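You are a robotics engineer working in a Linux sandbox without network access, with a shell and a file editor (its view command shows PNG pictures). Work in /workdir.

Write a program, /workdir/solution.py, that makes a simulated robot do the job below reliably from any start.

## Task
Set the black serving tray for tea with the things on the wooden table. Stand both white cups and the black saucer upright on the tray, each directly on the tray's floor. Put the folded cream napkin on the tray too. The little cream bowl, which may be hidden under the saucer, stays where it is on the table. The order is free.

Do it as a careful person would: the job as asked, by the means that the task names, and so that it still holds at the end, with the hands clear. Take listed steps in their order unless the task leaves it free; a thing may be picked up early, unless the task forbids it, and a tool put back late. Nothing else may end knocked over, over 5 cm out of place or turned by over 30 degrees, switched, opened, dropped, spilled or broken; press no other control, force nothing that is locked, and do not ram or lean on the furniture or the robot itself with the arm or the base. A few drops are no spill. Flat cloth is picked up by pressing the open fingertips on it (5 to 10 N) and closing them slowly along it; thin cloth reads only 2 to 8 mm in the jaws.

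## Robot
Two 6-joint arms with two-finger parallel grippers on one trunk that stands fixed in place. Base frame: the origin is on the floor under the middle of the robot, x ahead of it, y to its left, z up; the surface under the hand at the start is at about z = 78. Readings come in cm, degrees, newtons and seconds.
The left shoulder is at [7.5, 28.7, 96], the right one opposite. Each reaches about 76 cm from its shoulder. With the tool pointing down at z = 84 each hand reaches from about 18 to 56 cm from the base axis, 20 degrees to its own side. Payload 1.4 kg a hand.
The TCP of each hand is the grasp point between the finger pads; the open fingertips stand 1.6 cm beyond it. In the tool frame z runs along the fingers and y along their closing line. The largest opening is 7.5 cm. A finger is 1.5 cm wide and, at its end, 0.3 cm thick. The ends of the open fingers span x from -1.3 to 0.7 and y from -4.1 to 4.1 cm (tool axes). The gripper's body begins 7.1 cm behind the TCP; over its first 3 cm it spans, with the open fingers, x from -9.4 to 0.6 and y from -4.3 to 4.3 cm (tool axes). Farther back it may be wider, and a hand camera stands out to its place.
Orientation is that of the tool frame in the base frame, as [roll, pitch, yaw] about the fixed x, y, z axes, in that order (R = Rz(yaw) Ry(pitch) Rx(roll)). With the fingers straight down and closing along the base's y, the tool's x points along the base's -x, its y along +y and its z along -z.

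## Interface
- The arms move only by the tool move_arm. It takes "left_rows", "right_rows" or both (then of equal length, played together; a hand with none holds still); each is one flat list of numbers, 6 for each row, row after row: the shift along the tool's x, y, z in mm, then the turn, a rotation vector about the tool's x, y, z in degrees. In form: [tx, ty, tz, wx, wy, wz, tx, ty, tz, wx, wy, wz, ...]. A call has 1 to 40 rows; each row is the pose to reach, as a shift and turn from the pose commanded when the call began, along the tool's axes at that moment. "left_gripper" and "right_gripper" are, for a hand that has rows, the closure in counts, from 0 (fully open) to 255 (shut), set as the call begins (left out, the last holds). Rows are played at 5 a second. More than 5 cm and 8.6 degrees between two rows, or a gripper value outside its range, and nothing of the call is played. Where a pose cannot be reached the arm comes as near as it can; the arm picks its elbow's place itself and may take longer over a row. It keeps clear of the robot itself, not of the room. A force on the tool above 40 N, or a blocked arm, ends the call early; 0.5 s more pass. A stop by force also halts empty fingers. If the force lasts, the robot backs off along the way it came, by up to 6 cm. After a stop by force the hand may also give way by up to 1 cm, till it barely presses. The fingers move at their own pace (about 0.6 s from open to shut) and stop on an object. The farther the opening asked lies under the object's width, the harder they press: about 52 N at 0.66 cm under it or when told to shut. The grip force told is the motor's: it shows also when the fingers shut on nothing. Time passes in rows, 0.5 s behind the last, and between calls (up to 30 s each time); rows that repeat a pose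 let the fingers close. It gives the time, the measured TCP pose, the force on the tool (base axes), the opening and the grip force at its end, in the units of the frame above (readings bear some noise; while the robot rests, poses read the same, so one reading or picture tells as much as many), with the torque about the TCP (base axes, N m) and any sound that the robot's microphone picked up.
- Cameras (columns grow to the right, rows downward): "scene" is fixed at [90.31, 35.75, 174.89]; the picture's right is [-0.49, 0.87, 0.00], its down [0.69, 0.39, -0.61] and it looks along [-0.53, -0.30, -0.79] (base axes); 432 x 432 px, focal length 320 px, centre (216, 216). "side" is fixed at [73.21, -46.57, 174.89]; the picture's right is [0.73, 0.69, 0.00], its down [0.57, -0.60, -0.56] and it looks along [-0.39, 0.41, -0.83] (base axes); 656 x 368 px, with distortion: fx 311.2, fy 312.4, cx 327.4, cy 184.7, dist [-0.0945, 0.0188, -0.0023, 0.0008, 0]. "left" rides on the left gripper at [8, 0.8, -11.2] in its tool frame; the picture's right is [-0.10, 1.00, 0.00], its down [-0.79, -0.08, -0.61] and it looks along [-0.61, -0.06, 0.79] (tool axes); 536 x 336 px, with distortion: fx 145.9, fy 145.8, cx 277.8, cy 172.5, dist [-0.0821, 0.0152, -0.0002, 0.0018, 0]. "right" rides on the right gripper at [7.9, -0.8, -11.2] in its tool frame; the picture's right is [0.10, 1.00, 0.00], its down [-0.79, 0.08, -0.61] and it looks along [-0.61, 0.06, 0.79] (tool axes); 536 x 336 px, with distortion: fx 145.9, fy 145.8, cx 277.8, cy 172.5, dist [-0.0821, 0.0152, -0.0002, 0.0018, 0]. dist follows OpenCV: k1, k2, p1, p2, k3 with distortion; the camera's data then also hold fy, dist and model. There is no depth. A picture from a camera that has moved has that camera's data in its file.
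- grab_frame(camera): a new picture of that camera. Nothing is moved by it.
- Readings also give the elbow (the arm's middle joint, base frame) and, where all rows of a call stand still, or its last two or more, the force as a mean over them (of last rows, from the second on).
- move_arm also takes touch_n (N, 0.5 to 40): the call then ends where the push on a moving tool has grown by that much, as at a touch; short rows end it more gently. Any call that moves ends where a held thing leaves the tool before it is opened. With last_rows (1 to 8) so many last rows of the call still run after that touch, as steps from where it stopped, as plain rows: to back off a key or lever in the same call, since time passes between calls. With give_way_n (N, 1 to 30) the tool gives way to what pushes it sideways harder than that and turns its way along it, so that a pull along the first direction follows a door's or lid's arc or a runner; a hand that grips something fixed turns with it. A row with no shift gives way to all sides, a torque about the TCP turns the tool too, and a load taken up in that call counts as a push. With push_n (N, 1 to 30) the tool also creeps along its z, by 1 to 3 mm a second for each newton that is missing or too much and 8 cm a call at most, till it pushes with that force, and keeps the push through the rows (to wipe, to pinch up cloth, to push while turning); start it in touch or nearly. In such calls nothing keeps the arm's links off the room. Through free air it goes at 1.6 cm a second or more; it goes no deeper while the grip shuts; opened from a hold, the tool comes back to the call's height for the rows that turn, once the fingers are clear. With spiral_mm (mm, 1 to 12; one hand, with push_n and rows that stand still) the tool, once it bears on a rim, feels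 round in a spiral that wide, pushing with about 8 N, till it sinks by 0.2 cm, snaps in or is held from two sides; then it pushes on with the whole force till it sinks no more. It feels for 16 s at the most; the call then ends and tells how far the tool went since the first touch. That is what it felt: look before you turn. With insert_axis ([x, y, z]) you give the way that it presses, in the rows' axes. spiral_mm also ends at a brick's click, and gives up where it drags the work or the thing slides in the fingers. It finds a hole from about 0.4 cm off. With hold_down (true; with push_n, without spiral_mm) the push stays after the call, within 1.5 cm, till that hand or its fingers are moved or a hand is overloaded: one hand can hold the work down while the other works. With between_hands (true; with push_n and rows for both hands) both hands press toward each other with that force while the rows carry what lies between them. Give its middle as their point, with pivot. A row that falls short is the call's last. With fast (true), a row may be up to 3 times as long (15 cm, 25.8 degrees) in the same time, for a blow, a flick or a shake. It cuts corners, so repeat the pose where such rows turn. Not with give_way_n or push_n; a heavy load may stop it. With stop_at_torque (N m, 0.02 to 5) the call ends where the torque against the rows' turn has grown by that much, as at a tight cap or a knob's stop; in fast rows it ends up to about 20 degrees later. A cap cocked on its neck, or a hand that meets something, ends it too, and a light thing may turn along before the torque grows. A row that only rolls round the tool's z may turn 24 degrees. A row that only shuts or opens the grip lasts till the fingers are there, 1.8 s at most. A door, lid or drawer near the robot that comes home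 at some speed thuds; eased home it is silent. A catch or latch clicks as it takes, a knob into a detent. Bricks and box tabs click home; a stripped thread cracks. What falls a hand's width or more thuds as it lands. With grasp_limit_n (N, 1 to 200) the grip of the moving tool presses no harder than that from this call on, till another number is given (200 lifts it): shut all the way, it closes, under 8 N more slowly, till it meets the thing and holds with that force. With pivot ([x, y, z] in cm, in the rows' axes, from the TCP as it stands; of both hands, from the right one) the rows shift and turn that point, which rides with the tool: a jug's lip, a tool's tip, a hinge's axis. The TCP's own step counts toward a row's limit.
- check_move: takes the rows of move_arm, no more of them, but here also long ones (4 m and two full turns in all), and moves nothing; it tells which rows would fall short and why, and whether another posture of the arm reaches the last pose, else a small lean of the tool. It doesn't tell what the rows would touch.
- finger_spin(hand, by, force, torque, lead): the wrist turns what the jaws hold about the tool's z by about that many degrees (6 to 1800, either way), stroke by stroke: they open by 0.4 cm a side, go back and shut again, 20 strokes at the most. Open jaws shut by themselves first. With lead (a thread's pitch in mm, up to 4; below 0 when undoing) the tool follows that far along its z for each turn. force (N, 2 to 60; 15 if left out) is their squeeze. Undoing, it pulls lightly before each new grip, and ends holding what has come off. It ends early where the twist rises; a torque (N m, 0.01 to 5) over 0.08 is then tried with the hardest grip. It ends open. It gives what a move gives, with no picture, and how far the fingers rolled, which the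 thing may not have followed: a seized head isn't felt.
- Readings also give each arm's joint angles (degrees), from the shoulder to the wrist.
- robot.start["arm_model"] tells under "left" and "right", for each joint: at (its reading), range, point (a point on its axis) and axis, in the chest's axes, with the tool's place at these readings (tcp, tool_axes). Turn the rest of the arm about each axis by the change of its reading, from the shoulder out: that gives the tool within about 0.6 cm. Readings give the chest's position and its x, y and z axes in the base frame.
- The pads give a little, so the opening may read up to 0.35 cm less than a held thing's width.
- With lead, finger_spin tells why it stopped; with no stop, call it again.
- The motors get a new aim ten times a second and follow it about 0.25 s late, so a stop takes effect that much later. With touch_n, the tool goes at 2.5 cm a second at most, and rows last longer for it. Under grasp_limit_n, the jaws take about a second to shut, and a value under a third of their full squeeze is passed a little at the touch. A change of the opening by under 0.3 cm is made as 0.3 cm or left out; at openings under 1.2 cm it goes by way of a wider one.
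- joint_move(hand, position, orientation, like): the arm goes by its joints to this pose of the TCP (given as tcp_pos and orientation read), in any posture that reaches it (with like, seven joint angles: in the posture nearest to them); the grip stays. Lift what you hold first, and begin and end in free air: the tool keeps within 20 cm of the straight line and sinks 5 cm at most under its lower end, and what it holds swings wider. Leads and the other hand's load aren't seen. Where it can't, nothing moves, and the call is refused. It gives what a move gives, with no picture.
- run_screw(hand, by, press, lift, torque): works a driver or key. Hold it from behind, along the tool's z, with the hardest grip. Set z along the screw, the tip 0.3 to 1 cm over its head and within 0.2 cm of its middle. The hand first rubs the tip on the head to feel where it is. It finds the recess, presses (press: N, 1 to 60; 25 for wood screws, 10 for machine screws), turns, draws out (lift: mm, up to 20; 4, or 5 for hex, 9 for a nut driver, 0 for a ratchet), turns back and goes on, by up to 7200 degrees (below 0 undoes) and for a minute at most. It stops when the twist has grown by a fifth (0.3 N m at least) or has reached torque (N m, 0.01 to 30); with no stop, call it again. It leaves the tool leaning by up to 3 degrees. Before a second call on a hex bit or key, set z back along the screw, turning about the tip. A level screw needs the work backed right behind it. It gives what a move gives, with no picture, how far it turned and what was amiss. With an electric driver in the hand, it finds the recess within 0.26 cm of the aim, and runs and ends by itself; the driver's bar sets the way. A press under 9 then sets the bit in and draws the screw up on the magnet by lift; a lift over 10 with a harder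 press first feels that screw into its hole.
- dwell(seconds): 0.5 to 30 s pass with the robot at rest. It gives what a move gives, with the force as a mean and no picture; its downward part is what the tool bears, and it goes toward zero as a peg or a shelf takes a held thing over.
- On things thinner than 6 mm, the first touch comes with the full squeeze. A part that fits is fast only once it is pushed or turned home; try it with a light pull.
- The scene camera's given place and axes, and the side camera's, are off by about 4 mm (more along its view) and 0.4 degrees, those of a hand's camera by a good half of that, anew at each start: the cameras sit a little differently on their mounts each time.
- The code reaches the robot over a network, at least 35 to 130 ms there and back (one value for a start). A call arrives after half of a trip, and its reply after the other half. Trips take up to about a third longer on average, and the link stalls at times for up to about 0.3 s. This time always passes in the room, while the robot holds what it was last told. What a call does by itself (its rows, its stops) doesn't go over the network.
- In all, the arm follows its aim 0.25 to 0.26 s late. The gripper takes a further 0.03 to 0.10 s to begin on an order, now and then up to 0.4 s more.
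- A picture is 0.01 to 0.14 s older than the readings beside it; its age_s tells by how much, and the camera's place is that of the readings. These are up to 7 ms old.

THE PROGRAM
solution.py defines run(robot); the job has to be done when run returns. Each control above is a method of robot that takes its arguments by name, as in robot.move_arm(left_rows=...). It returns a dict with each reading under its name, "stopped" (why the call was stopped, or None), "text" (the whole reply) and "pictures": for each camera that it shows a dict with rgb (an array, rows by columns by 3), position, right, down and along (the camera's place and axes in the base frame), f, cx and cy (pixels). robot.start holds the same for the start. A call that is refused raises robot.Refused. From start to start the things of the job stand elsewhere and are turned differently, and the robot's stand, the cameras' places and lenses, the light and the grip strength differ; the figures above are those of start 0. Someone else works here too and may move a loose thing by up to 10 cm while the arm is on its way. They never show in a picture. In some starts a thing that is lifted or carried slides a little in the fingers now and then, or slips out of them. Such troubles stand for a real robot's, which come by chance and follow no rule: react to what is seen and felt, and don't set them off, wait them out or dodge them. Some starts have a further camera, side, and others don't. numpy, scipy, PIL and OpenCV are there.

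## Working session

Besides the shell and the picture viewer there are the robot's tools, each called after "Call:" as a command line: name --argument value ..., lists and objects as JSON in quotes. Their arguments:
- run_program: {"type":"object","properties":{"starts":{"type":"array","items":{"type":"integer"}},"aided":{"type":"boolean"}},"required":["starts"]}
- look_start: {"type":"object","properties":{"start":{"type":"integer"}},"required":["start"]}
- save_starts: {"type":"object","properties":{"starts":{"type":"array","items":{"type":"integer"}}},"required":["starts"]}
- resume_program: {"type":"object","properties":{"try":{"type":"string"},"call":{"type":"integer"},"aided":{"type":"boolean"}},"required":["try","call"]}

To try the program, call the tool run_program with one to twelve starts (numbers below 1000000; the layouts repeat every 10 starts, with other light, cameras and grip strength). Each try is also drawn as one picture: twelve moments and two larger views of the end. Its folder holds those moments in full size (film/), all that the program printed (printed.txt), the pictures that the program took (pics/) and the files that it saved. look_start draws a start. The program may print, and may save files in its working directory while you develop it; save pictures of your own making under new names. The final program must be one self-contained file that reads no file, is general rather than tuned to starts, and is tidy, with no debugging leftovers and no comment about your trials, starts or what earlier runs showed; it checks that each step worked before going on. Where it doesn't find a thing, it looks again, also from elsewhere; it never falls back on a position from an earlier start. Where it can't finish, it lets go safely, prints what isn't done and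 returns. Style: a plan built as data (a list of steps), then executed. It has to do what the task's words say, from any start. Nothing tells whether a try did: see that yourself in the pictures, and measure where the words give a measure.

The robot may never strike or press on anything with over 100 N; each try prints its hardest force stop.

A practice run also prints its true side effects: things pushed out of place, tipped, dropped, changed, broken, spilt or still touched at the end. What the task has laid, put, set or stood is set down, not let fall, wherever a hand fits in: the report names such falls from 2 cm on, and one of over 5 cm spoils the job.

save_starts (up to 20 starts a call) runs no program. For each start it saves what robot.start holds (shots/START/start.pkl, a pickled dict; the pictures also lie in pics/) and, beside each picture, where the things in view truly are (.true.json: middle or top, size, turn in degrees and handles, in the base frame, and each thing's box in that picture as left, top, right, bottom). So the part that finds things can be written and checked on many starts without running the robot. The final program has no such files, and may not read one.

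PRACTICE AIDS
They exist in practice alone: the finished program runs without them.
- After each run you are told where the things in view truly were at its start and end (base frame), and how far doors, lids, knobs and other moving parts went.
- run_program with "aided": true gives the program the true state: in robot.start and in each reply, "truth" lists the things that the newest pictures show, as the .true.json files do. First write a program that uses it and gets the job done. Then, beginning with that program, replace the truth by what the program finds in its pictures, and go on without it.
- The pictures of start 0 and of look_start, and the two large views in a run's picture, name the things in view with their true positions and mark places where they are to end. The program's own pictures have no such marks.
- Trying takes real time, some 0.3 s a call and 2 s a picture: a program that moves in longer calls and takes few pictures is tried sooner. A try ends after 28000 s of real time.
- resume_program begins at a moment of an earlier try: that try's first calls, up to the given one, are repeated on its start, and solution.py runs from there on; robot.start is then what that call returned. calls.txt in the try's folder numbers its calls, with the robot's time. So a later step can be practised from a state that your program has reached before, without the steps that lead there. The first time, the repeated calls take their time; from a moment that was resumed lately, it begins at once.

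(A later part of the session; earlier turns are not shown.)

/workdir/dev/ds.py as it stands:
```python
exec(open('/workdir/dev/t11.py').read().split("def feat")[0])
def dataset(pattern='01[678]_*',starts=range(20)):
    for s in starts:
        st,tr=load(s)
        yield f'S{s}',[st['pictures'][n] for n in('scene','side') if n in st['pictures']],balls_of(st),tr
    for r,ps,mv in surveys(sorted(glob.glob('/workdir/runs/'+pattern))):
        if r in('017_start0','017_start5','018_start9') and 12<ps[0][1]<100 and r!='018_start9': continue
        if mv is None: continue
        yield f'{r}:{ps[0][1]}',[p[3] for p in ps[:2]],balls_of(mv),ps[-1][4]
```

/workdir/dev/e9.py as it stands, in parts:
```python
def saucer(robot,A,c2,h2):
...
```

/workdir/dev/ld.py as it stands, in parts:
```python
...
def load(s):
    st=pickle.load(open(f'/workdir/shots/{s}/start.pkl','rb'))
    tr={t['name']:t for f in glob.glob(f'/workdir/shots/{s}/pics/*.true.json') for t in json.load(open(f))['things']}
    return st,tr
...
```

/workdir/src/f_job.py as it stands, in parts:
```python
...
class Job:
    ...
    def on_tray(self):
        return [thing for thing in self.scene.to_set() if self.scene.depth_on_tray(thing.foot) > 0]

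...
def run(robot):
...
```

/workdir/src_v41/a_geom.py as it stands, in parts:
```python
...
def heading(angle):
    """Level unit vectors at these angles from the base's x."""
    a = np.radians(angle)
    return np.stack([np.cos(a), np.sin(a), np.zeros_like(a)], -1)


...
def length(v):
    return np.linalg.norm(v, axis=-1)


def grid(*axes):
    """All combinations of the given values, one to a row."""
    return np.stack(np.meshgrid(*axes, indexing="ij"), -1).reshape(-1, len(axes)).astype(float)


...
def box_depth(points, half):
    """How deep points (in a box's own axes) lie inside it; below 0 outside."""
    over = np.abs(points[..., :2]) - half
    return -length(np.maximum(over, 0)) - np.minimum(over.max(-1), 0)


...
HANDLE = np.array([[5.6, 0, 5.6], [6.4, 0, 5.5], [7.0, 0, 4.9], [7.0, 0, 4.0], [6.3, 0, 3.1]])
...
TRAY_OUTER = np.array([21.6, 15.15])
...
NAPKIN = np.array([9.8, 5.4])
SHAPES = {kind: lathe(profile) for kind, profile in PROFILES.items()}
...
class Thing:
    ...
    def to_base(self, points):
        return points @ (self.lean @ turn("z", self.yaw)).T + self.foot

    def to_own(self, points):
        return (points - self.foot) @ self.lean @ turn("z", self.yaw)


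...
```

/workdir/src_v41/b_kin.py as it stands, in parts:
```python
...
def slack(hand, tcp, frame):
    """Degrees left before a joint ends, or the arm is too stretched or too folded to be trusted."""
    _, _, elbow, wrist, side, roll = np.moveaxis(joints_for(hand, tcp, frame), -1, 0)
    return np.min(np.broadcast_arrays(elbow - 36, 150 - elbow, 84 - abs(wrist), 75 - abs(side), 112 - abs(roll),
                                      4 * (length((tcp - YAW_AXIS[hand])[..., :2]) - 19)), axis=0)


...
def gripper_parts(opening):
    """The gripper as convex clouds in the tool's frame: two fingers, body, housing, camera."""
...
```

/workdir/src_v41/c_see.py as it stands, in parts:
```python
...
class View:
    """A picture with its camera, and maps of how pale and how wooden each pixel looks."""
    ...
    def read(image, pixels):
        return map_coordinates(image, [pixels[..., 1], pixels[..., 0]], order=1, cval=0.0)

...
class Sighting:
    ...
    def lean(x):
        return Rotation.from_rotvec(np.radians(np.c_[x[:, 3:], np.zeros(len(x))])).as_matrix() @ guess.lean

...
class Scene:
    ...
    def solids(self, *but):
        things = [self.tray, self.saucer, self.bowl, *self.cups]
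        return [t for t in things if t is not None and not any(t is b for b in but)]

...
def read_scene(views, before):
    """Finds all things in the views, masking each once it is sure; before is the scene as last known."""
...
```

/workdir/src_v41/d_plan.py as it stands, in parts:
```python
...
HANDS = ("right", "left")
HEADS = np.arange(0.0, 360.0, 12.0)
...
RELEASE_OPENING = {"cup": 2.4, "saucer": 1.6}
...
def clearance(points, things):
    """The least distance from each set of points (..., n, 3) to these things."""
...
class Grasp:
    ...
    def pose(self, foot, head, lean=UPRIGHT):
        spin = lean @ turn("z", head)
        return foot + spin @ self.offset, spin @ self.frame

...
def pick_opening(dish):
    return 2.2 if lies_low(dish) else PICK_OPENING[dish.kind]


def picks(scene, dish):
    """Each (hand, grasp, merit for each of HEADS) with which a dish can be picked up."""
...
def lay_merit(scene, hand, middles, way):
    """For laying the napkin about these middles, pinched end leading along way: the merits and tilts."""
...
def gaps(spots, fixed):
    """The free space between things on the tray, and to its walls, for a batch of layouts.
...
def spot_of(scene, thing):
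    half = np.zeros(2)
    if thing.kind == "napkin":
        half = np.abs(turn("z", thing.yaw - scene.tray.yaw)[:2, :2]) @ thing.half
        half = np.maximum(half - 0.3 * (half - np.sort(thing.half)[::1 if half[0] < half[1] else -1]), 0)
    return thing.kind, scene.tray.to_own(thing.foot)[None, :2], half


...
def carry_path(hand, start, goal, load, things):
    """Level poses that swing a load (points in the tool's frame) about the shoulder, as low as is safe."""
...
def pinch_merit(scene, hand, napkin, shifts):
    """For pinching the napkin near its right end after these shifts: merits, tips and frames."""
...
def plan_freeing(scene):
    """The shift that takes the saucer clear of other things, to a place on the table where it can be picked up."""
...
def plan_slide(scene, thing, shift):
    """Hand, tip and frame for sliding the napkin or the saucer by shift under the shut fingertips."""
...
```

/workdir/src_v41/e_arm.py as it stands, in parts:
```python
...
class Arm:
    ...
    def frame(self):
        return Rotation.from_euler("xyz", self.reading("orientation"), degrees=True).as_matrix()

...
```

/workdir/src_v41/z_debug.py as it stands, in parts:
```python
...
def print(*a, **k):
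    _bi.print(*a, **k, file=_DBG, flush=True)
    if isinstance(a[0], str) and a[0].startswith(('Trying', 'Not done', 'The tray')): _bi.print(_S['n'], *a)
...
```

View /workdir/pics/m2.png

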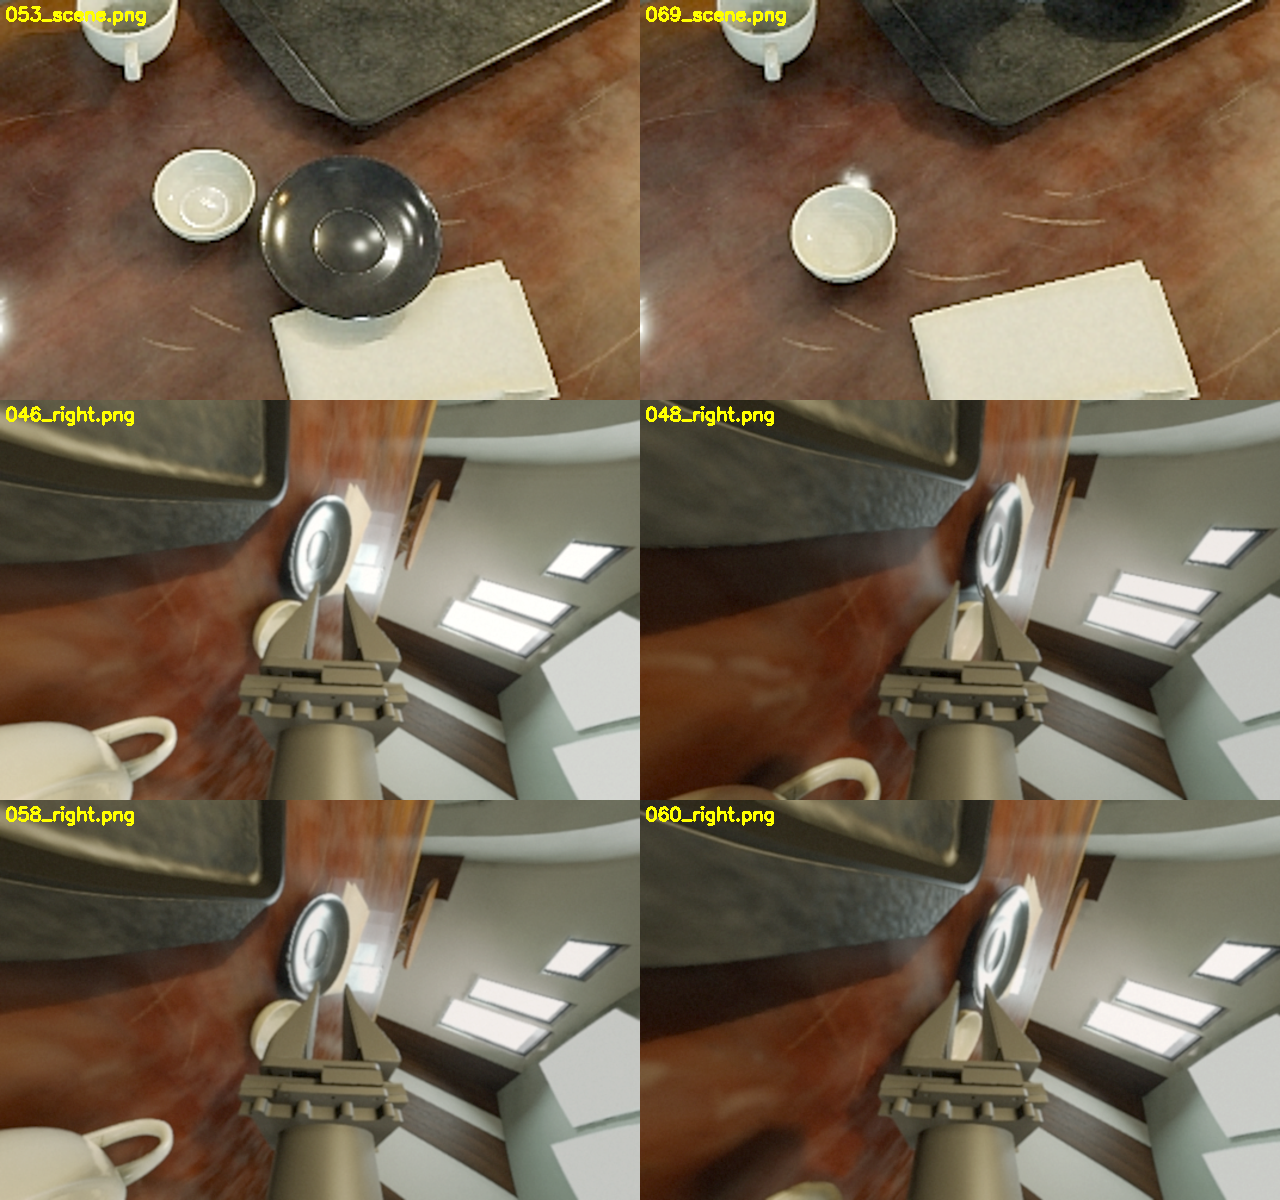

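```bash
cd /workdir; export OMP_NUM_THREADS=1 OPENBLAS_NUM_THREADS=1; cat dev/hs.py | head -40; sed -n 60,146p src/a_geom.py; cat src/b_kin.py; cat runs/041_start307/pics/060_right.json
```

```text
exec(open('/workdir/dev/ld.py').read())
def true_of(truth,name):
    t=truth.get(name)
    if not t or 'centre' not in t: return None
    if name=='napkin': return np.r_[np.mean(t['corners'],0)[:2],78],0,0
    p=np.array(t['centre'],float)
    if 'cup' in name: p=p-1.35*heading(t['yaw'])
    if t['tilt']==0: p[2]=t['foot_top_z'][0]
    else: p[2]-=t['size'][2]/2
    return p,t['yaw'],t['tilt']
def cases(runs,kind):
    out=[]
    for r in runs:
        L=pickle.load(open(f'{r}/log.pkl','rb')); pic=None; mv={}
        for e in L:
            if e[0]=='move': mv=e[2]
            if e[0]=='pic': pic=e
            if e[0]=='dish' and e[2]==kind:
                h=pic[2]
                tcp,fr=pose_of(mv,h)
                names=['saucer'] if kind=='saucer' else ['large cup','small cup']
                ts=[t for t in (true_of(pic[4],n) for n in names) if t]
                t=min(ts,key=lambda t:length(t[0]-e[3]))
                out.append(dict(run=r.split('/')[-1],n=e[1],pic=pic[3],hand=h,tcp=tcp,frame=fr,width=mv[h+'_width'],guess=e[3],found=e[4],true=t[0],yaw=t[1],tilt=t[2],truth=pic[4]))
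    return out
def view_of(c): return View(c['pic'],arm_parts(c['hand'],c['tcp'],c['frame'],c['width'])[-5:-1])
def draw(v,things,scale=2,gamma=0.6,text=''):
    im=(255*(v.rgb/255.)**gamma).astype(np.uint8)
    im=cv2.resize(im,None,fx=scale,fy=scale,interpolation=cv2.INTER_CUBIC)
    for cloud,col in things:
        p=(v.project(v.silhouette(cloud,60)[0])+.5)*scale-.5
        for q in p: cv2.circle(im,(int(round(q[0])),int(round(q[1]))),1,col,-1)
    cv2.putText(im,text,(5,20),0,.6,(255,255,0),2)
    return im
def save(ims,n,f):
    while len(ims)%n: ims.append(ims[0]*0)
    cv2.imwrite(f,np.vstack([np.hstack(ims[i:i+n]) for i in range(0,len(ims),n)])[...,::-1])
def length(v):
    return np.linalg.norm(v, axis=-1)


def grid(*axes):
    """All combinations of the given values, one to a row."""
    return np.stack(np.meshgrid(*axes, indexing="ij"), -1).reshape(-1, len(axes)).astype(float)


def climb(score, start, spread, rounds=12, batch=240):
    """Maximises a batched score near start by the cross-entropy method."""
    rng = np.random.default_rng(0)
    best = mean = np.array(start, float)
    root = np.diag(np.array(spread, float))
    for _ in range(rounds):
        tries = mean + rng.standard_normal((batch, len(mean))) @ root
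        tries[0] = best
        values = score(tries)
        order = np.argsort(-values)[:batch // 8]
        best, value = tries[order[0]], values[order[0]]
        steps = tries[order] - mean
        root = np.linalg.cholesky(0.7 * steps.T @ steps / len(steps) + 0.3 * root.T @ root
                                  + 1e-9 * np.eye(len(mean))).T
        mean = tries[order].mean(0)
    return best, value


def box_depth(points, half):
    """How deep points (in a box's own axes) lie inside it; below 0 outside."""
    over = np.abs(points[..., :2]) - half
    return -length(np.maximum(over, 0)) - np.minimum(over.max(-1), 0)


def lathe(profile, count=36):
    """Points on the surface made by spinning (radius, height) pairs about z."""
    ring = heading(np.arange(count) * 360 / count)
    return np.concatenate([r * ring + z * UP for r, z in profile])


def mirrored(corners):
    """A quarter's corners, mirrored into all four quarters."""
    return np.concatenate([np.array(corners, float) * (sx, sy, 1) for sx in (1, -1) for sy in (1, -1)])


# ---------------------------------------------------------------- the things

PROFILES = {                         # outer (radius, height), from foot to rim
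    "cup": [(2.2, 0.0), (2.9, 0.8), (3.65, 2.0), (4.2, 3.5), (4.5, 5.0), (4.62, 6.6)],
    "saucer": [(4.2, 0.0), (7.5, 2.1), (7.5, 2.3)],
    "bowl": [(2.5, 0.0), (3.7, 1.5), (4.25, 3.0)],
}
RADIUS = {kind: profile[-1][0] for kind, profile in PROFILES.items()}
HEIGHT = {kind: profile[-1][1] for kind, profile in PROFILES.items()}
HANDLE = np.array([[5.6, 0, 5.6], [6.4, 0, 5.5], [7.0, 0, 4.9], [7.0, 0, 4.0], [6.3, 0, 3.1]])
TRAY_FLOOR = np.array([16.8, 13.3])  # half sizes
TRAY_OUTER = np.array([21.6, 15.15])
TRAY_HEIGHT = 2.3
NAPKIN = np.array([9.8, 5.4])
SHAPES = {kind: lathe(profile) for kind, profile in PROFILES.items()}
SHAPES["tray"] = mirrored([(21.6, 9.3, 2.1), (18.2, 14.4, 2.2), (17.0, 15.15, 2.2), (17.6, 14.2, 0)])
TRAY_CREASES = [mirrored([(17.5, 13.6, 1.0)]), mirrored([(18.6, 14.6, 2.1)]), SHAPES["tray"]]
SHAPES["napkin"] = mirrored([(*NAPKIN, 0.3)])


@dataclass
class Thing:
    kind: str
    foot: np.ndarray                 # the middle of its underside
    yaw: float = 0.0                 # long axis of tray or napkin, handle of a cup
    half: np.ndarray = field(default_factory=NAPKIN.copy)   # the napkin's half sizes as it lies
    lean: np.ndarray = field(default_factory=UPRIGHT.copy)  # the rotation by which a dish is tipped
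    clues: object = 0.0              # for each direction, what speaks for a cup's handle being there

    @property
    def leans(self):
        return self.lean[2, 2] < 0.999

    def to_base(self, points):
        return points @ (self.lean @ turn("z", self.yaw)).T + self.foot

    def to_own(self, points):
        return (points - self.foot) @ self.lean @ turn("z", self.yaw)


def lies_low(dish):
    """Whether it is the saucer, and no longer on the bowl."""
    return dish.kind == "saucer" and (dish.leans or dish.foot[2] < TABLE_Z + HEIGHT["bowl"] - 0.3)


# ---------------------------------------------------------------- the arms' build

YAW_AXIS = {"left": np.array([6.0, 30.0, 96.0]), "right": np.array([6.0, -30.0, 96.0])}
SHOULDER_OUT, UPPER_ARM, FOREARM, FOREARM_BEND = 2.0, 26.4, 25.224, 13.76
WRIST_LINK = 7.4
TCP_FROM_WRIST = np.array([4.4, 0.0, 16.65])


def joints_for(hand, tcp, frame):
    """Inverse kinematics: azimuth, shoulder, elbow, wrist pitch, wrist side, roll."""
    x, z = frame[..., 0], frame[..., 2]
    wrist = tcp - frame @ TCP_FROM_WRIST - YAW_AXIS[hand]
    azimuth = np.degrees(np.arctan2(wrist[..., 1], wrist[..., 0]))
    outward, across = heading(azimuth), heading(azimuth + 90)
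    side = np.arcsin(np.clip((z * across).sum(-1), -1, 1))
    pitch = np.arctan2(-z[..., 2], (z * outward).sum(-1))
    x0 = -np.sin(pitch)[..., None] * outward - np.cos(pitch)[..., None] * UP
    roll = np.arctan2((x * np.cross(z, x0)).sum(-1), (x * x0).sum(-1))
    out = length(wrist[..., :2]) - WRIST_LINK * np.cos(pitch) - SHOULDER_OUT
    high = wrist[..., 2] + WRIST_LINK * np.sin(pitch)
    bend = np.arccos(np.clip((out ** 2 + high ** 2 - UPPER_ARM ** 2 - FOREARM ** 2)
                             / (2 * UPPER_ARM * FOREARM), -1, 1))
    shoulder = np.arctan2(out, high) - np.arctan2(FOREARM * np.sin(bend), UPPER_ARM + FOREARM * np.cos(bend))
    shoulder, elbow, pitch, side, roll = np.degrees(np.broadcast_arrays(shoulder, bend, pitch, side, roll))
    elbow = elbow + FOREARM_BEND
    return np.stack([azimuth, shoulder, elbow, pitch - shoulder - elbow + 90, side, roll], -1)


def skeleton(hand, joints):
    """Forward kinematics: the shoulder, elbow, two wrist points and TCP, and the tool's frame."""
    azimuth, shoulder, elbow, wrist, side, roll = joints

    def dipped(angle):
        return np.cos(np.radians(angle)) * heading(azimuth) - np.sin(np.radians(angle)) * UP

    pitch = shoulder + elbow + wrist - 90
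    side, roll = np.radians([side, roll])
    z = np.cos(side) * dipped(pitch) + np.sin(side) * heading(azimuth + 90)
    x = np.cos(roll) * dipped(pitch + 90) + np.sin(roll) * np.cross(z, dipped(pitch + 90))
    frame = np.column_stack([x, np.cross(z, x), z])
    links = [YAW_AXIS[hand] + SHOULDER_OUT * heading(azimuth), UPPER_ARM * dipped(shoulder - 90),
             FOREARM * dipped(shoulder + elbow - 90 - FOREARM_BEND), WRIST_LINK * dipped(pitch),
             frame @ TCP_FROM_WRIST]
    return np.cumsum(links, 0), frame


def slack(hand, tcp, frame):
    """Degrees left before a joint ends, or the arm is too stretched or too folded to be trusted."""
    _, _, elbow, wrist, side, roll = np.moveaxis(joints_for(hand, tcp, frame), -1, 0)
    return np.min(np.broadcast_arrays(elbow - 36, 150 - elbow, 84 - abs(wrist), 75 - abs(side), 112 - abs(roll),
                                      4 * (length((tcp - YAW_AXIS[hand])[..., :2]) - 19)), axis=0)


def overhead(hand, tcp, frame, z, wanted=6):
    """The TCP raised to z, and drawn toward the shoulder as far as the arm needs."""
    inward = YAW_AXIS[hand] - tcp
    inward = np.r_[inward[:2] / length(inward[:2]), 0]
    places = np.r_[tcp[:2], max(z, tcp[2])] + np.arange(20)[:, None] * inward
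    return places[np.minimum(slack(hand, places, frame), wanted).argmax()]


def gripper_parts(opening):
    """The gripper as convex clouds in the tool's frame: two fingers, body, housing, camera."""
    finger = np.array([(x, opening / 2 + y, 1.6 - back) for back in np.linspace(0, 7.5, 5)
                       for x in (0.7, -1.3 - 0.35 * back) for y in (0, 0.3 + 0.32 * back)])
    body = grid([0.6, -2.7, -6.0, -9.4], [-4.3, 0, 4.3], [-7.1, -10.1])
    housing = lathe([(4.3, -13.0), (4.3, -18.0)], 8) + (-4.4, 0, 0)
    camera = grid([6.8, 10.2], [-2.2, 2.2], [-10.6, -13.8])
    return [finger, finger * (1, -1, 1), body, housing, camera]


def arm_parts(hand, tcp, frame, opening):
    """A whole arm as convex clouds in the base frame."""
    bones = skeleton(hand, joints_for(hand, tcp, frame))[0]
    ball = lathe([(4.2, -4.2), (6.0, 0.0), (4.2, 4.2)], 8)
    bones[4] = tcp + frame @ (-4.4, 0, -14)
    return ([np.r_[a + ball, b + ball] for a, b in zip(bones, bones[1:])]
            + [tcp + part @ frame.T for part in gripper_parts(opening)])
{"position": [43.06, -24.82, 87.44], "right": [0.555, 0.0971, 0.8262], "down": [-0.4682, -0.7844, 0.4067], "along": [0.6876, -0.6126, -0.3899], "f": 145.9, "cx": 277.8, "cy": 172.5, "fy": 145.8, "dist": [-0.0821, 0.0152, -0.0002, 0.0018, 0], "model": "radial", "age_s": 0.044}
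```

```bash
cd /workdir; export OMP_NUM_THREADS=1 OPENBLAS_NUM_THREADS=1; cat dev/ld.py; cat > /tmp/t307.py <<'E'
exec(open('/workdir/dev/hs.py').read())
import json
from PIL import Image
def pic(n):
    d=json.load(open(f'/workdir/runs/041_start307/pics/{n}.json')); d['rgb']=np.array(Image.open(f'/workdir/runs/041_start307/pics/{n}.png').convert('RGB')); return d
s=Scene()
for k,(a,b) in enumerate((('004_scene','005_side'),('025_scene','026_side'),('041_scene','042_side'),('053_scene','054_side'))):
    s=read_scene([View(pic(a)),View(pic(b))],s)
    if k==0: s.handled=s.saucer
    print(a,'saucer',s.saucer.foot.round(1),s.saucer.lean[:,2].round(2),'bowl',s.bowl.foot.round(1),'tray',s.tray.foot.round(1),round(s.tray.yaw),[c.foot.round(1) for c in s.cups])
    if k==1: print('free',plan_freeing(s)); pickle.dump(s,open('/tmp/s307a.pkl','wb'))
    if k>=2:
        for hand,g,v in picks(s,s.saucer):
            for h,val in zip(HEADS,v):
                if val>-40:
                    tcp,fr=g.pose(s.saucer.foot,h)
                    pts=tcp+np.concatenate(gripper_parts(2.2))@fr.T
                    print(hand,g.frame[:,0].round(1),h,round(val,2),'bowl',clearance(pts,[s.bowl]).round(2),'tray',clearance(pts,[s.tray]).round(2),'slack',slack(hand,tcp,fr).round(1))
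        pickle.dump(s,open('/tmp/s307b.pkl','wb'))
E
python3 /tmp/t307.py
```

```text
import pickle, json, glob, sys, time
import numpy as np
np.set_printoptions(precision=2,suppress=True,linewidth=170)
for _f in sorted(glob.glob('/workdir/src/[a-y]_*.py')): exec(compile(open(_f).read(),_f,'exec'))
def load(s):
    st=pickle.load(open(f'/workdir/shots/{s}/start.pkl','rb'))
    tr={t['name']:t for f in glob.glob(f'/workdir/shots/{s}/pics/*.true.json') for t in json.load(open(f))['things']}
    return st,tr
def pose_of(st,h): return np.array(st[h+'_tcp_pos']),Rotation.from_euler('xyz',st[h+'_orientation'],degrees=True).as_matrix()
def balls_of(st): return [c for h in('left','right') for c in arm_parts(h,*pose_of(st,h),st[h+'_width'])]
def true_things(tr):
    o={}
    o['tray']=Thing('tray',np.r_[tr['serving tray']['centre'][:2],78],tr['serving tray']['yaw'])
    o['saucer']=Thing('saucer',np.r_[tr['saucer']['centre'][:2],tr['saucer']['foot_top_z'][0]])
    if 'tasting bowl' in tr: o['bowl']=Thing('bowl',np.r_[tr['tasting bowl']['centre'][:2],78])
    for n in('large cup','small cup'):
        t=tr[n]; o[n]=Thing('cup',np.r_[t['centre'][:2],t['foot_top_z'][0]]-1.35*heading(t['yaw']),t['yaw'])
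    c=np.array(tr['napkin']['corners'])[:,:2]; (x,y),(a,b),ang=cv2.minAreaRect(c.astype(np.float32))
    o['napkin']=Thing('napkin',np.r_[c.mean(0),78],(ang if a>b else ang+90))
    return o
004_scene saucer [ 53.2 -39.2  81. ] [0. 0. 1.] bowl [ 53.2 -39.2  78. ] tray [41.7 -4.9 78. ] 85 [array([43.8, 28.6, 78. ]), array([ 32.8, -35.3,  78. ])]Traceback (most recent call last):
  File "/tmp/t307.py", line 10, in <module>
    print(a,'saucer',s.saucer.foot.round(1),s.saucer.lean[:,2].round(2),'bowl',s.bowl.foot.round(1),'tray',s.tray.foot.round(1),round(s.tray.yaw),[c.foot.round(1) for c in s.cups])
                     ^^^^^^^^^^^^^
AttributeError: 'NoneType' object has no attribute 'foot'
```

```bash
cd /workdir; export OMP_NUM_THREADS=1 OPENBLAS_NUM_THREADS=1; sed -i 's/if k==0: s.handled=s.saucer/if k==0: s.handled=replace(s.saucer,foot=np.array([54,-28,78.]))/; s/if k==1: print(.free.,plan_freeing(s));/if k==1: sh=plan_freeing(s); print("free",sh); s.handled=replace(s.saucer,foot=s.saucer.foot+sh);/' /tmp/t307.py; python3 /tmp/t307.py
```

```text
004_scene saucer [ 53.2 -39.2  81. ] [0. 0. 1.] bowl [ 53.2 -39.2  78. ] tray [41.7 -4.9 78. ] 85 [array([43.8, 28.6, 78. ]), array([ 32.8, -35.3,  78. ])]
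025_scene saucer [ 57.1 -26.5  79.6] [ 0.23 -0.27  0.93] bowl [ 52.9 -39.7  78. ] tray [41.9 -5.2 78. ] 85 [array([43.8, 28.4, 78. ]), array([ 32.8, -35.5,  78. ])]
free [ 8.   -8.   -1.64]
041_scene saucer [ 62.9 -31.2  78. ] [0. 0. 1.] bowl [ 52.9 -39.6  78. ] tray [41.7 -5.  78. ] 84 [array([43.8, 28.5, 78. ]), array([ 32.8, -35.3,  78. ])]
right [-0.  1. -0.] 0.0 2.25 bowl 0.92 tray 2.51 slack 23.4
053_scene saucer [ 62.9 -31.4  78. ] [0. 0. 1.] bowl [ 52.9 -39.6  78. ] tray [41.7 -5.  78. ] 85 [array([43.8, 28.6, 78. ]), array([ 32.8, -35.3,  78. ])]
right [-0.  1. -0.] 0.0 2.06 bowl 0.71 tray 2.81 slack 23.5
right [-0.  1. -0.] 348.0 1.5 bowl 2.65 tray 0.37 slack 16.6
```

```bash
cd /workdir/dev; ls -t | head -70; for f in t22.py $(grep -l -i "uniform" *.py | head -6); do echo "== $f"; head -c 1500 $f; done
```

```text
ends2.py
solution_v41.py
t59.py
t58.py
t57.py
t56.py
t55.py
t54.py
t53.py
t52.py
t51.py
t50.py
t47.py
chk.py
t22.py
held.pkl
t46.py
t45.py
t44.py
trays.pkl
t43.py
t42.py
t41.py
t40.py
t39.py
t38.py
t37.py
t36.py
lean2.py
t35.py
t34.py
short.py
solution_v24.py
lean.py
t33.py
t32.py
t31.py
t30.py
t29.py
t28.py
t27.py
t26.py
t21.py
t25.py
t24.py
t23.py
ends.py
pr.sh
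t19.py
t20.py
t18.py
rounds.pkl
hs.py
t17.py
ds.py
t16.py
t15.py
t14.py
t13.py
t12.py
t11.py
t10.py
t9.py
t8.py
t7.py
t5.py
t6.py
mk.sh
t4.py
t2.py
== t22.py
exec(open('/workdir/dev/ds.py').read())
import multiprocessing as mp
def job(a):
    name,pics,balls,tr=a; out=[]
    for k in (1,2):
        views=[View(p,balls) for p in pics[:k]]
        b=true_of(tr,'tasting bowl'); before=Scene()
        if ':' in name and int(name.split(':')[1])>5 and b:
            before.bowl=Thing('bowl',b[0]); before.tray=Thing("tray",*true_of(tr,"serving tray")[:2])
            s=true_of(tr,'saucer')[0]
            if not name.startswith('023'): before.handled=Thing('saucer',s+np.r_[np.random.default_rng(1).uniform(-1,1,2)*(4 if tr['saucer']['tilt']>2 else 1),0])
        t0=time.time(); sc=read_scene(views,before); t0=time.time()-t0
        if sc.tray is None: out.append(f'{name} {k} NO TRAY'); continue
        off=(sc.tray.foot-true_of(tr,'serving tray')[0])*(1,1,0); bad=''
        def chk(n,ths,tol):
            t=true_of(tr,n); ths=[th for th in ths if th]
            if not ths: return f' {n} MISSING tilt {t[2]}'
            th=min(ths,key=lambda th:length(th.foot-t[0]-off)); e=th.foot-t[0]-off
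            tilt=np.degrees(np.arccos(min(th.lean[2,2],1)))
            if t[2]>3 or tilt>1:
                extra=''
                if 'cup' in n:
                    h=np.array(tr[n]['handles'][0]); extra=' handle err %.1f'%length(th.to_base(np.array([6.5,0,4.3]))-off-h)
                    e=th.to_base(np.array([1.35,0,3.3]))-off-tr[n]['centre']
                else: e=th.to_base(1.15*UP)-off-tr[n]['centre']
                return f' [{n} {e} tilt {t== solution_v24.py
"""Sets the serving tray for tea: saucer, napkin and both cups.

Lengths are in cm, angles in degrees, forces in N; places are in the base frame.
"""
from contextlib import suppress
from copy import copy
from dataclasses import dataclass, field, replace
from itertools import product

import cv2
import numpy as np
from scipy.ndimage import map_coordinates
from scipy.spatial.transform import Rotation
from scipy.special import logsumexp

UP = np.array([0.0, 0.0, 1.0])
UPRIGHT = np.eye(3)
TABLE_Z = 78.0
FLOOR_Z = TABLE_Z + 0.3              # the tray's floor


class Trouble(Exception):
    """A step did not go as planned."""


class NoWay(Trouble):
    """A step can't be planned as things stand; another one may clear the way."""


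# ---------------------------------------------------------------- geometry

def heading(angle):
    """Level unit vectors at these angles from the base's x."""
    a = np.radians(angle)
    return np.stack([np.cos(a), np.sin(a), np.zeros_like(a)], -1)


def turn(axis, angle):
    """Rotation matrices about the axis "x", "y" or "z"."""
    a = np.radians(angle)
    vectors = np.multiply.outer(a, np.eye(3)["xyz".index(axis)])
    return Rotation.from_rotvec(vectors.reshape(-1, 3)).as_matrix().reshape(np.shape(a) + (3, 3))


def tool_frame(head, tilt=0.0, roll=0.0):
    """Fingers pointing down, leant by tilt toward head, then rolled about themselves."""
    return turn("z", head) @ turn("y", -np.asarray(tilt)) @ np.diag([-1.0, 1.0, -1.0]) @ turn("z", rol== solution_v41.py
"""Sets the serving tray for tea: saucer, napkin and both cups.

Lengths are in cm, angles in degrees, forces in N; places are in the base frame.
"""
from contextlib import suppress
from copy import copy
from dataclasses import dataclass, field, replace
from itertools import product
from operator import itemgetter

import cv2
import numpy as np
from scipy.ndimage import map_coordinates
from scipy.spatial.transform import Rotation
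from scipy.special import logsumexp

UP = np.array([0.0, 0.0, 1.0])
UPRIGHT = np.eye(3)
TABLE_Z = 78.0
FLOOR_Z = TABLE_Z + 0.3              # the tray's floor


class Trouble(Exception):
    """A step did not go as planned."""


class NoWay(Trouble):
    """A step can't be planned as things stand; another one may clear the way."""


# ---------------------------------------------------------------- geometry

def heading(angle):
    """Level unit vectors at these angles from the base's x."""
    a = np.radians(angle)
    return np.stack([np.cos(a), np.sin(a), np.zeros_like(a)], -1)


def turn(axis, angle):
    """Rotation matrices about the axis "x", "y" or "z"."""
    a = np.radians(angle)
    vectors = np.multiply.outer(a, np.eye(3)["xyz".index(axis)])
    return Rotation.from_rotvec(vectors.reshape(-1, 3)).as_matrix().reshape(np.shape(a) + (3, 3))


def tipped(angles):
    """The rotation that tips the upright toward x and y by these two angles."""
    return Rotation.from_rotvec(np.radians(np.cross(UP, np.r_[angles, 0]))).as_matrix()


def tool_fr== t22.py
exec(open('/workdir/dev/ds.py').read())
import multiprocessing as mp
def job(a):
    name,pics,balls,tr=a; out=[]
    for k in (1,2):
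        views=[View(p,balls) for p in pics[:k]]
        b=true_of(tr,'tasting bowl'); before=Scene()
        if ':' in name and int(name.split(':')[1])>5 and b:
            before.bowl=Thing('bowl',b[0]); before.tray=Thing("tray",*true_of(tr,"serving tray")[:2])
            s=true_of(tr,'saucer')[0]
            if not name.startswith('023'): before.handled=Thing('saucer',s+np.r_[np.random.default_rng(1).uniform(-1,1,2)*(4 if tr['saucer']['tilt']>2 else 1),0])
        t0=time.time(); sc=read_scene(views,before); t0=time.time()-t0
        if sc.tray is None: out.append(f'{name} {k} NO TRAY'); continue
        off=(sc.tray.foot-true_of(tr,'serving tray')[0])*(1,1,0); bad=''
        def chk(n,ths,tol):
            t=true_of(tr,n); ths=[th for th in ths if th]
            if not ths: return f' {n} MISSING tilt {t[2]}'
            th=min(ths,key=lambda th:length(th.foot-t[0]-off)); e=th.foot-t[0]-off
            tilt=np.degrees(np.arccos(min(th.lean[2,2],1)))
            if t[2]>3 or tilt>1:
                extra=''
                if 'cup' in n:
                    h=np.array(tr[n]['handles'][0]); extra=' handle err %.1f'%length(th.to_base(np.array([6.5,0,4.3]))-off-h)
                    e=th.to_base(np.array([1.35,0,3.3]))-off-tr[n]['centre']
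                else: e=th.to_base(1.15*UP)-off-tr[n]['centre']
                return f' [{n} {e} tilt {t== t27.py
exec(open('/workdir/dev/hs.py').read())
# cup: outline quality and rim ridge, for right and displaced guesses
runs=sorted(glob.glob('/workdir/runs/01[89]_*')+glob.glob('/workdir/runs/020_*'))
ring=heading(np.arange(0,360,9)); rim=6.6*UP
def ridge(v,t):
    on,within,below=(v.project((r*ring+rim)@t.lean.T+t.foot) for r in (4.42,3.8,5.0))
    r=v.read(v.light,on)-(v.read(v.light,within)+v.read(v.light,below))/2
    return (v.read(v.open,on)*r/(np.abs(r)+1)).mean()
rng=np.random.default_rng(0); good=[];bad=[]
seen=set()
for c in cases(runs,'cup'):
    if c['tilt']>3: continue
    key=(c['run'],tuple(np.round(c['tcp']/2)))
    if key in seen: continue
    seen.add(key)
    v=view_of(c); low=c['tcp'][2]<89.5
    if length(c['true']-c['guess'])>3: continue
    span=1.4 if low else 3.5
    s=fit_dish(v,Thing('cup',c['guess'].copy()),span); good.append((low,s.quality,ridge(v,s.thing),length((s.thing.foot-c['true'])[:2])))
    for k in range(2):
        d=rng.uniform(3.5,10)*heading(rng.uniform(0,360))
        s=fit_dish(v,Thing('cup',c['guess']+d),span); bad.append((low,s.quality,ridge(v,s.thing),length((s.thing.foot-c['true'])[:2]),s.seen))
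good=np.array(good);bad=np.array(bad); bad=bad[bad[:,3]>2]

pickle.dump((good,bad),open('/tmp/gb.pkl','wb'))
for l in (0,1):
    g=good[good[:,0]==l]; b=bad[bad[:,0]==l]
    print('low' if l else 'high',len(g),len(b))
    for name,f in (('q',lambda a:a[:,1]),('ridge',lambda a:a[:,2]),('q+r',lambda a:a[:,1]+a[:,2])):
        print('  ',name,'good == t30.py
exec(open('/workdir/dev/hs.py').read())
kind=sys.argv[1]
runs=sorted(glob.glob('/workdir/runs/01[6789]_*')+glob.glob('/workdir/runs/020_*'))
rv=lambda m: None if m is None else Rotation.from_matrix(m).as_rotvec(degrees=True)[:2].round(1)
cs=cases(runs,kind); pairs=[]; seen=set()
for a,b in zip(cs,cs[1:]):
    if a['run']==b['run'] and b['n']-a['n']==2 and a['tcp'][2]-b['tcp'][2]>1.5 and length(a['true']-b['true'])<0.3 and a['tilt']<3 and length(a['true']-a['guess'])<3:
        key=(a['run'],tuple(np.round(a['true']/3)))
        if key not in seen: pairs.append((a,b)); seen.add(key)
R=HEIGHT[kind]*UP; rng=np.random.default_rng(0)
res={}; bad=[]
for a,b in pairs:
    va,vb=view_of(a),view_of(b); pa,pb=plumb_error(va),plumb_error(vb)
    line=f"{a['run']:12s} {a['n']:3d} {rv(pa)} {rv(pb)}"
    for tip in (None,4,2):
        def fit(v,p,g,span):
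            if tip and p is not None: return fit_dish(v,replace(g,lean=p.T),span,1.0,tip)
            return fit_dish(v,replace(g,lean=UPRIGHT),span,1.0,4)
        s=fit(va,pa,Thing(kind,a['guess'].copy()),3.5)
        t=fit(vb,pb,s.thing,1.4) if kind=='cup' else fit_dish(vb,s.thing,1.4,0.2,0.8)
        top=lambda s:s.thing.foot+s.thing.lean@R-R
        res.setdefault(tip,[]).append(np.r_[s.quality,t.quality,top(t)-top(s),top(t)-b['true'],0 if pa is None else length(rv(s.thing.lean@pa))])
        line+=' | q%.2f %.2f d%s'%(s.quality,t.quality,(top(t)-top(s)).round(1))
    for k in range(2):
        d=rng.uniform(3.5,10)*heading(rng.unifor== t36.py
exec(open('/workdir/dev/hs.py').read()); exec(open('/workdir/dev/lean2.py').read())
import multiprocessing as mp
exec(' '.join(sys.argv[1:]))
def job(a):
    name,pics,balls,masks,offs,t,tray=a; views=[View(p,balls) for p in pics]; out=[]
    for v,o in zip(views,offs):
        for m in masks: v.cover(m+o)
    rng=np.random.default_rng(int(t['centre'][0]*100))
    guess=Thing('saucer',np.r_[np.array(t['centre'][:2])+rng.uniform(-4,4,2),78])
    for k in (2,1):
        t0=time.time(); up,ln=find_lean(views[:k],offs[:k],guess,7); out.append((up,ln,time.time()-t0))
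    return out
if __name__=='__main__':
    D=pickle.load(open('/tmp/saucers.pkl','rb'))
    with mp.Pool(2) as p: R=p.map(job,D)
    for a,r in zip(D,R):
        c=np.array(a[5]['centre'])
        if a[5]['tilt']<2: continue
        print('%-16s'%a[0][4:] if a[0][0]=='0' else '%-16s'%a[0],'tilt %2d z %.1f'%(a[5]['tilt'],c[2]),*['| up %.2f e%.1f lean %.2f d%+.2f e%.1f t%2.0f'%(up[0],length((up[2]-c)[:2]),ln[0],ln[0]-up[0],length((ln[2]-c)[:2]),length(ln[1])) for up,ln,t in r])
    for k in (0,1):
        for z in (82.1,79.4):
            L=[(a,r[k]) for a,r in zip(D,R) if a[5]['tilt']<2 and abs(a[5]['centre'][2]-z)<1]
            print('cams',2-k,'z',z,'n',len(L),'up min',np.sort([r[0][0] for a,r in L])[:3],'gain',np.sort([r[1][0]-r[0][0] for a,r in L])[-4:],'err',np.sort([length((r[0][2]-a[5]['centre'])[:2]) for a,r in L])[-3:])
    print(R[0][0][2])
```

```bash
cd /workdir; export OMP_NUM_THREADS=1 OPENBLAS_NUM_THREADS=1; cat > dev/mc.py <<'E'
exec(open('/workdir/dev/hs.py').read())
import multiprocessing as mp, io, contextlib
class FakeArm:
    def __init__(s,h): s.hand=h
def valid(sc):
    T=sc.tray
    for c in sc.cups:
        pts=np.r_[c.foot+4.7*heading(np.arange(0,360,30)),c.to_base(HANDLE)]
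        if box_depth(T.to_own(pts),TRAY_OUTER).max()>-0.5: return False
        if length((pts-sc.saucer.foot)[:,:2]).min()<8.2: return False
        if box_depth(sc.napkin.to_own(pts),NAPKIN).max()>0: return False
        if c.foot[0]<20: return False
    if box_depth(T.to_own(sc.saucer.foot),TRAY_OUTER)>-8: return False
    edge=sc.napkin.to_base(grid(np.linspace(-1,1,9),np.linspace(-1,1,5),[0])*np.r_[NAPKIN,0])
    if box_depth(T.to_own(edge),TRAY_OUTER).max()>-0.3: return False
    if length((edge-sc.saucer.foot)[:,:2]).min()<5: return False
    return True
def layout(seed,moved):
    rng=np.random.default_rng(seed); u=rng.uniform
    off=np.array([rng.choice([0,0,0,-5]),rng.choice([0,0,5,10,-5] if moved>1 else [0,0,5,10]),0])
    while True:
        sc=Scene(Thing('tray',np.array([u(39,60),u(-7,3),78])+off,90*rng.integers(2)+u(-17,17)),np.zeros((2,3)))
        sc.saucer=Thing('saucer',np.array([53,-40,81.])+off); sc.bowl=Thing('bowl',np.array([53,-40,78.])+off)
        sc.napkin=Thing('napkin',np.array([72.9,-33.9,78])+off,90.)
        sc.cups=[Thing('cup',np.array([u(37,61),u(24,40),78])+off,u(0,360)),Thing('cup',np.array([u(26,40),u(-49,-29),78])+off,u(0,360))]
        what=''
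        if moved:
            k=rng.integers(3); t=[sc.cups[0],sc.cups[1],sc.napkin][k]; d=u(5,10)*heading(u(0,360)); t.foot=t.foot+d; what=f'{k} {d[:2].round(0)}'
        if valid(sc): return sc,what
class Sim(Job):
    def __init__(s,sc): s.scene=sc; s.tried=[]; s.arms={h:FakeArm(h) for h in HANDS}; s.log=[]
    def survey(s): pass
    def let_go(s): pass
    def pick_dish(s,arm,dish,grasp,head):
        tcp,fr=grasp.pose(dish.foot,head); pts=tcp+np.concatenate(gripper_parts(pick_opening(dish)))@fr.T
        s.log.append(f'{dish.kind[0]}{arm.hand[0]} t{np.degrees(np.arccos(-fr[2,2])):.0f} r{clearance(pts,s.scene.solids(dish,s.scene.bowl) if dish.kind=="saucer" else s.scene.solids(dish)):.1f} s{slack(arm.hand,tcp,fr):.0f}'); return grasp
    def bring_dish(s,arm,dish,plan,foot):
        g=plan.grasp; tcp,frame=g.pose(dish.foot,plan.pick_head); load=(SHAPES[dish.kind]+dish.foot-tcp)@frame
        goal=g.pose(foot,plan.place_head); path=carry_path(arm.hand,(tcp,frame),goal,load,s.scene.solids(dish))
        pts=goal[0]+np.concatenate(gripper_parts(RELEASE_OPENING[dish.kind]))@goal[1].T
        r=clearance(pts,s.scene.solids(dish)); ps=min(slack(arm.hand,*p) for p in path)
        s.log[-1]+=f'>r{r:.1f} s{slack(arm.hand,*goal):.0f} p{ps:.0f}'+('!' if r<0.7 or ps<-1 else '')
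        dish.yaw+=plan.place_head-plan.pick_head; dish.foot=foot
    def slide(s,t,shift):
        plan_slide(s.scene,t,shift); t.foot=t.foot+shift; s.log.append(f'slide {t.kind[0]}{length(shift):.0f}')
    def pinch_napkin(s,arm): s.log.append('pinch%s %.1f'%(arm.hand[0],pinch_merit(s.scene,arm.hand,s.scene.napkin,np.zeros((1,3)))[0][0]))
    def lay_napkin(s,arm,place):
        m=lay_merit(s.scene,arm.hand,place.foot[None],place.yaw)[0][0]; s.log.append('lay %.1f'%m+('!' if m<1 else '')); s.scene.napkin=place
class R:
    class Refused(Exception): pass
def job(a):
    global Job
    sc,what=layout(*a); desc=f'{a} tray {sc.tray.foot[:2].round(0)} {sc.tray.yaw:.0f} cups {[c.foot[:2].round(0).tolist() for c in sc.cups]} sa {sc.saucer.foot[:2]} {what}'
    sim=Sim(sc); keep=Job; Job=lambda r: sim; out=io.StringIO(); t0=time.time()
    with contextlib.redirect_stdout(out): run(R)
    Job=keep
    on=sim.on_tray(); g=gaps([spot_of(sc,t) for t in on],0).min() if on else 0
    txt=out.getvalue().strip().split('\n'); ok=txt[-1]=='The tray is set.'
    return ('OK  ' if ok and len(txt)==1 else 'ok  ' if ok else 'FAIL')+f' gap {g:.1f} {desc} | '+' | '.join(sim.log)+f' {time.time()-t0:.0f}s '+(str(sorted(set(txt))) if len(txt)>1 else '')
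if __name__=='__main__':
    a,b,m=map(int,sys.argv[1:4])
    with mp.Pool(2) as p:
        for r in p.imap(job,[(i,m) for i in range(a,b)]): print(r,flush=True)
E
timeout 550 python3 dev/mc.py 0 12 0
```

```text
OK   gap 1.2 (0, 0) tray [40. -2.] 11 cups [[54.0, 39.0], [29.0, -25.0]] sa [ 48. -35.]  | sr t57 r2.3 s18>r4.0 s25 p18 | slide n6 | pinchr 4.2 | lay 3.9 | cl t9 r9.0 s35>r2.4 s14 p14 | cr t21 r2.5 s21>r4.1 s22 p19 13s 
OK   gap 0.5 (1, 0) tray [50.  1.] 100 cups [[44.0, 36.0], [32.0, -40.0]] sa [ 53. -35.]  | sr t57 r2.2 s21>r3.7 s21 p21 | slide n13 | pinchr 4.0 | lay 3.6 | cl t9 r9.0 s40>r2.5 s32 p25 | cr t21 r9.0 s16>r2.4 s31 p16 7s 
OK   gap 1.2 (2, 0) tray [40.  1.] 3 cups [[49.0, 27.0], [25.0, -36.0]] sa [ 48. -40.]  | sr t57 r3.9 s21>r3.1 s19 p19 | slide n6 | pinchr 4.2 | lay 3.9 | cl t9 r9.0 s42>r2.9 s17 p17 | cr t9 r9.0 s17>r3.0 s43 p17 9s 
OK   gap 1.0 (3, 0) tray [39.  1.] 76 cups [[42.0, 32.0], [31.0, -47.0]] sa [ 48. -40.]  | sr t57 r2.1 s18>r3.1 s29 p18 | slide n6 | pinchr 4.2 | lay 3.5 | cl t9 r2.5 s42>r3.2 s37 p35 | cr t9 r9.0 s41>r3.2 s41 p33 10s 
OK   gap 0.9 (4, 0) tray [50. 13.] 94 cups [[46.0, 47.0], [38.0, -28.0]] sa [ 53. -30.]  | sr t57 r4.2 s21>r3.7 s27 p21 | slide n13 | pinchr 4.3 | lay 3.3 | cl t9 r6.0 s38>r3.0 s43 p31 | cr t21 r9.0 s14>r3.1 s24 p19 8s 
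OK   gap 1.7 (5, 0) tray [56.  8.] 75 cups [[46.0, 41.0], [27.0, -19.0]] sa [ 53. -30.]  | sr t57 r9.0 s27>r3.7 s23 p23 | slide n22 | pinchr 4.1 | lay 3.9 | cl t9 r4.1 s44>r3.1 s34 p27 | cl t9 r9.0 s27>r3.0 s31 p19 9s 
OK   gap 0.9 (6, 0) tray [46.  2.] 107 cups [[52.0, 40.0], [36.0, -42.0]] sa [ 53. -35.]  | sr t57 r2.7 s21>r3.2 s20 p20 | slide n13 | pinchr 4.0 | lay 3.9 | cl t9 r9.0 s38>r2.8 s28 p21 | cr t9 r9.0 s20>r4.2 s37 p25 8s 
OK   gap 1.2 (7, 0) tray [40.  1.] -2 cups [[44.0, 38.0], [32.0, -32.0]] sa [ 48. -35.]  | sr t57 r2.6 s19>r4.1 s19 p19 | slide n6 | pinchr 4.2 | lay 3.9 | cl t9 r9.0 s32>r2.6 s20 p20 | cr t9 r9.0 s18>r6.8 s34 p23 10s 
OK   gap 1.7 (8, 0) tray [44. -5.] 80 cups [[57.0, 31.0], [34.0, -37.0]] sa [ 53. -40.]  | sr t57 r4.4 s18>r3.7 s21 p18 | slide n11 | pinchr 3.9 | lay 3.9 | cl t30 r9.0 s37>r3.8 s32 p27 | cr t21 r7.8 s33>r2.6 s30 p25 9s 
OK   gap 1.7 (9, 0) tray [45.  9.] 97 cups [[59.0, 48.0], [26.0, -30.0]] sa [ 53. -30.]  | sr t57 r3.2 s27>r3.3 s16 p16 | slide n13 | pinchr 4.3 | lay 3.9 | cl t21 r9.0 s24>r2.7 s21 p18 | cr t9 r9.0 s16>r6.0 s30 p16 10s 
OK   gap 1.8 (10, 0) tray [38. 11.] 90 cups [[35.0, 45.0], [27.0, -20.0]] sa [ 48. -30.]  | sr t57 r9.0 s20>r3.7 s22 p20 | slide n6 | pinchr 4.2 | lay 3.9 | cl t9 r8.9 s14>r2.9 s18 p14 | cl t21 r4.5 s25>r2.6 s40 p18 14s 
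OK   gap 1.7 (11, 0) tray [49. -1.] 78 cups [[59.0, 25.0], [39.0, -37.0]] sa [ 53. -40.]  | sr t57 r3.8 s21>r3.7 s26 p21 | slide n13 | pinchr 3.2 | lay 3.9 | cl t9 r4.2 s23>r4.0 s33 p18 | cr t9 r8.4 s42>r6.4 s34 p28 8s 
```

```bash
cd /workdir; export OMP_NUM_THREADS=1 OPENBLAS_NUM_THREADS=1; (python3 dev/mc.py 12 212 0 > /tmp/mc0.txt 2>&1; python3 dev/mc.py 300 500 1 > /tmp/mc1.txt 2>&1); for f in /tmp/mc0.txt /tmp/mc1.txt; do cut -c1-4 $f | sort | uniq -c; grep -v '^OK' $f | cut -c1-520; echo ---; grep '^OK' $f | grep -E '!|gap -' | cut -c1-330; done
```

```text
Still running in the background as job /tmp/bash_jobs.1000/8883aa35ec62 (pid 12776).
```

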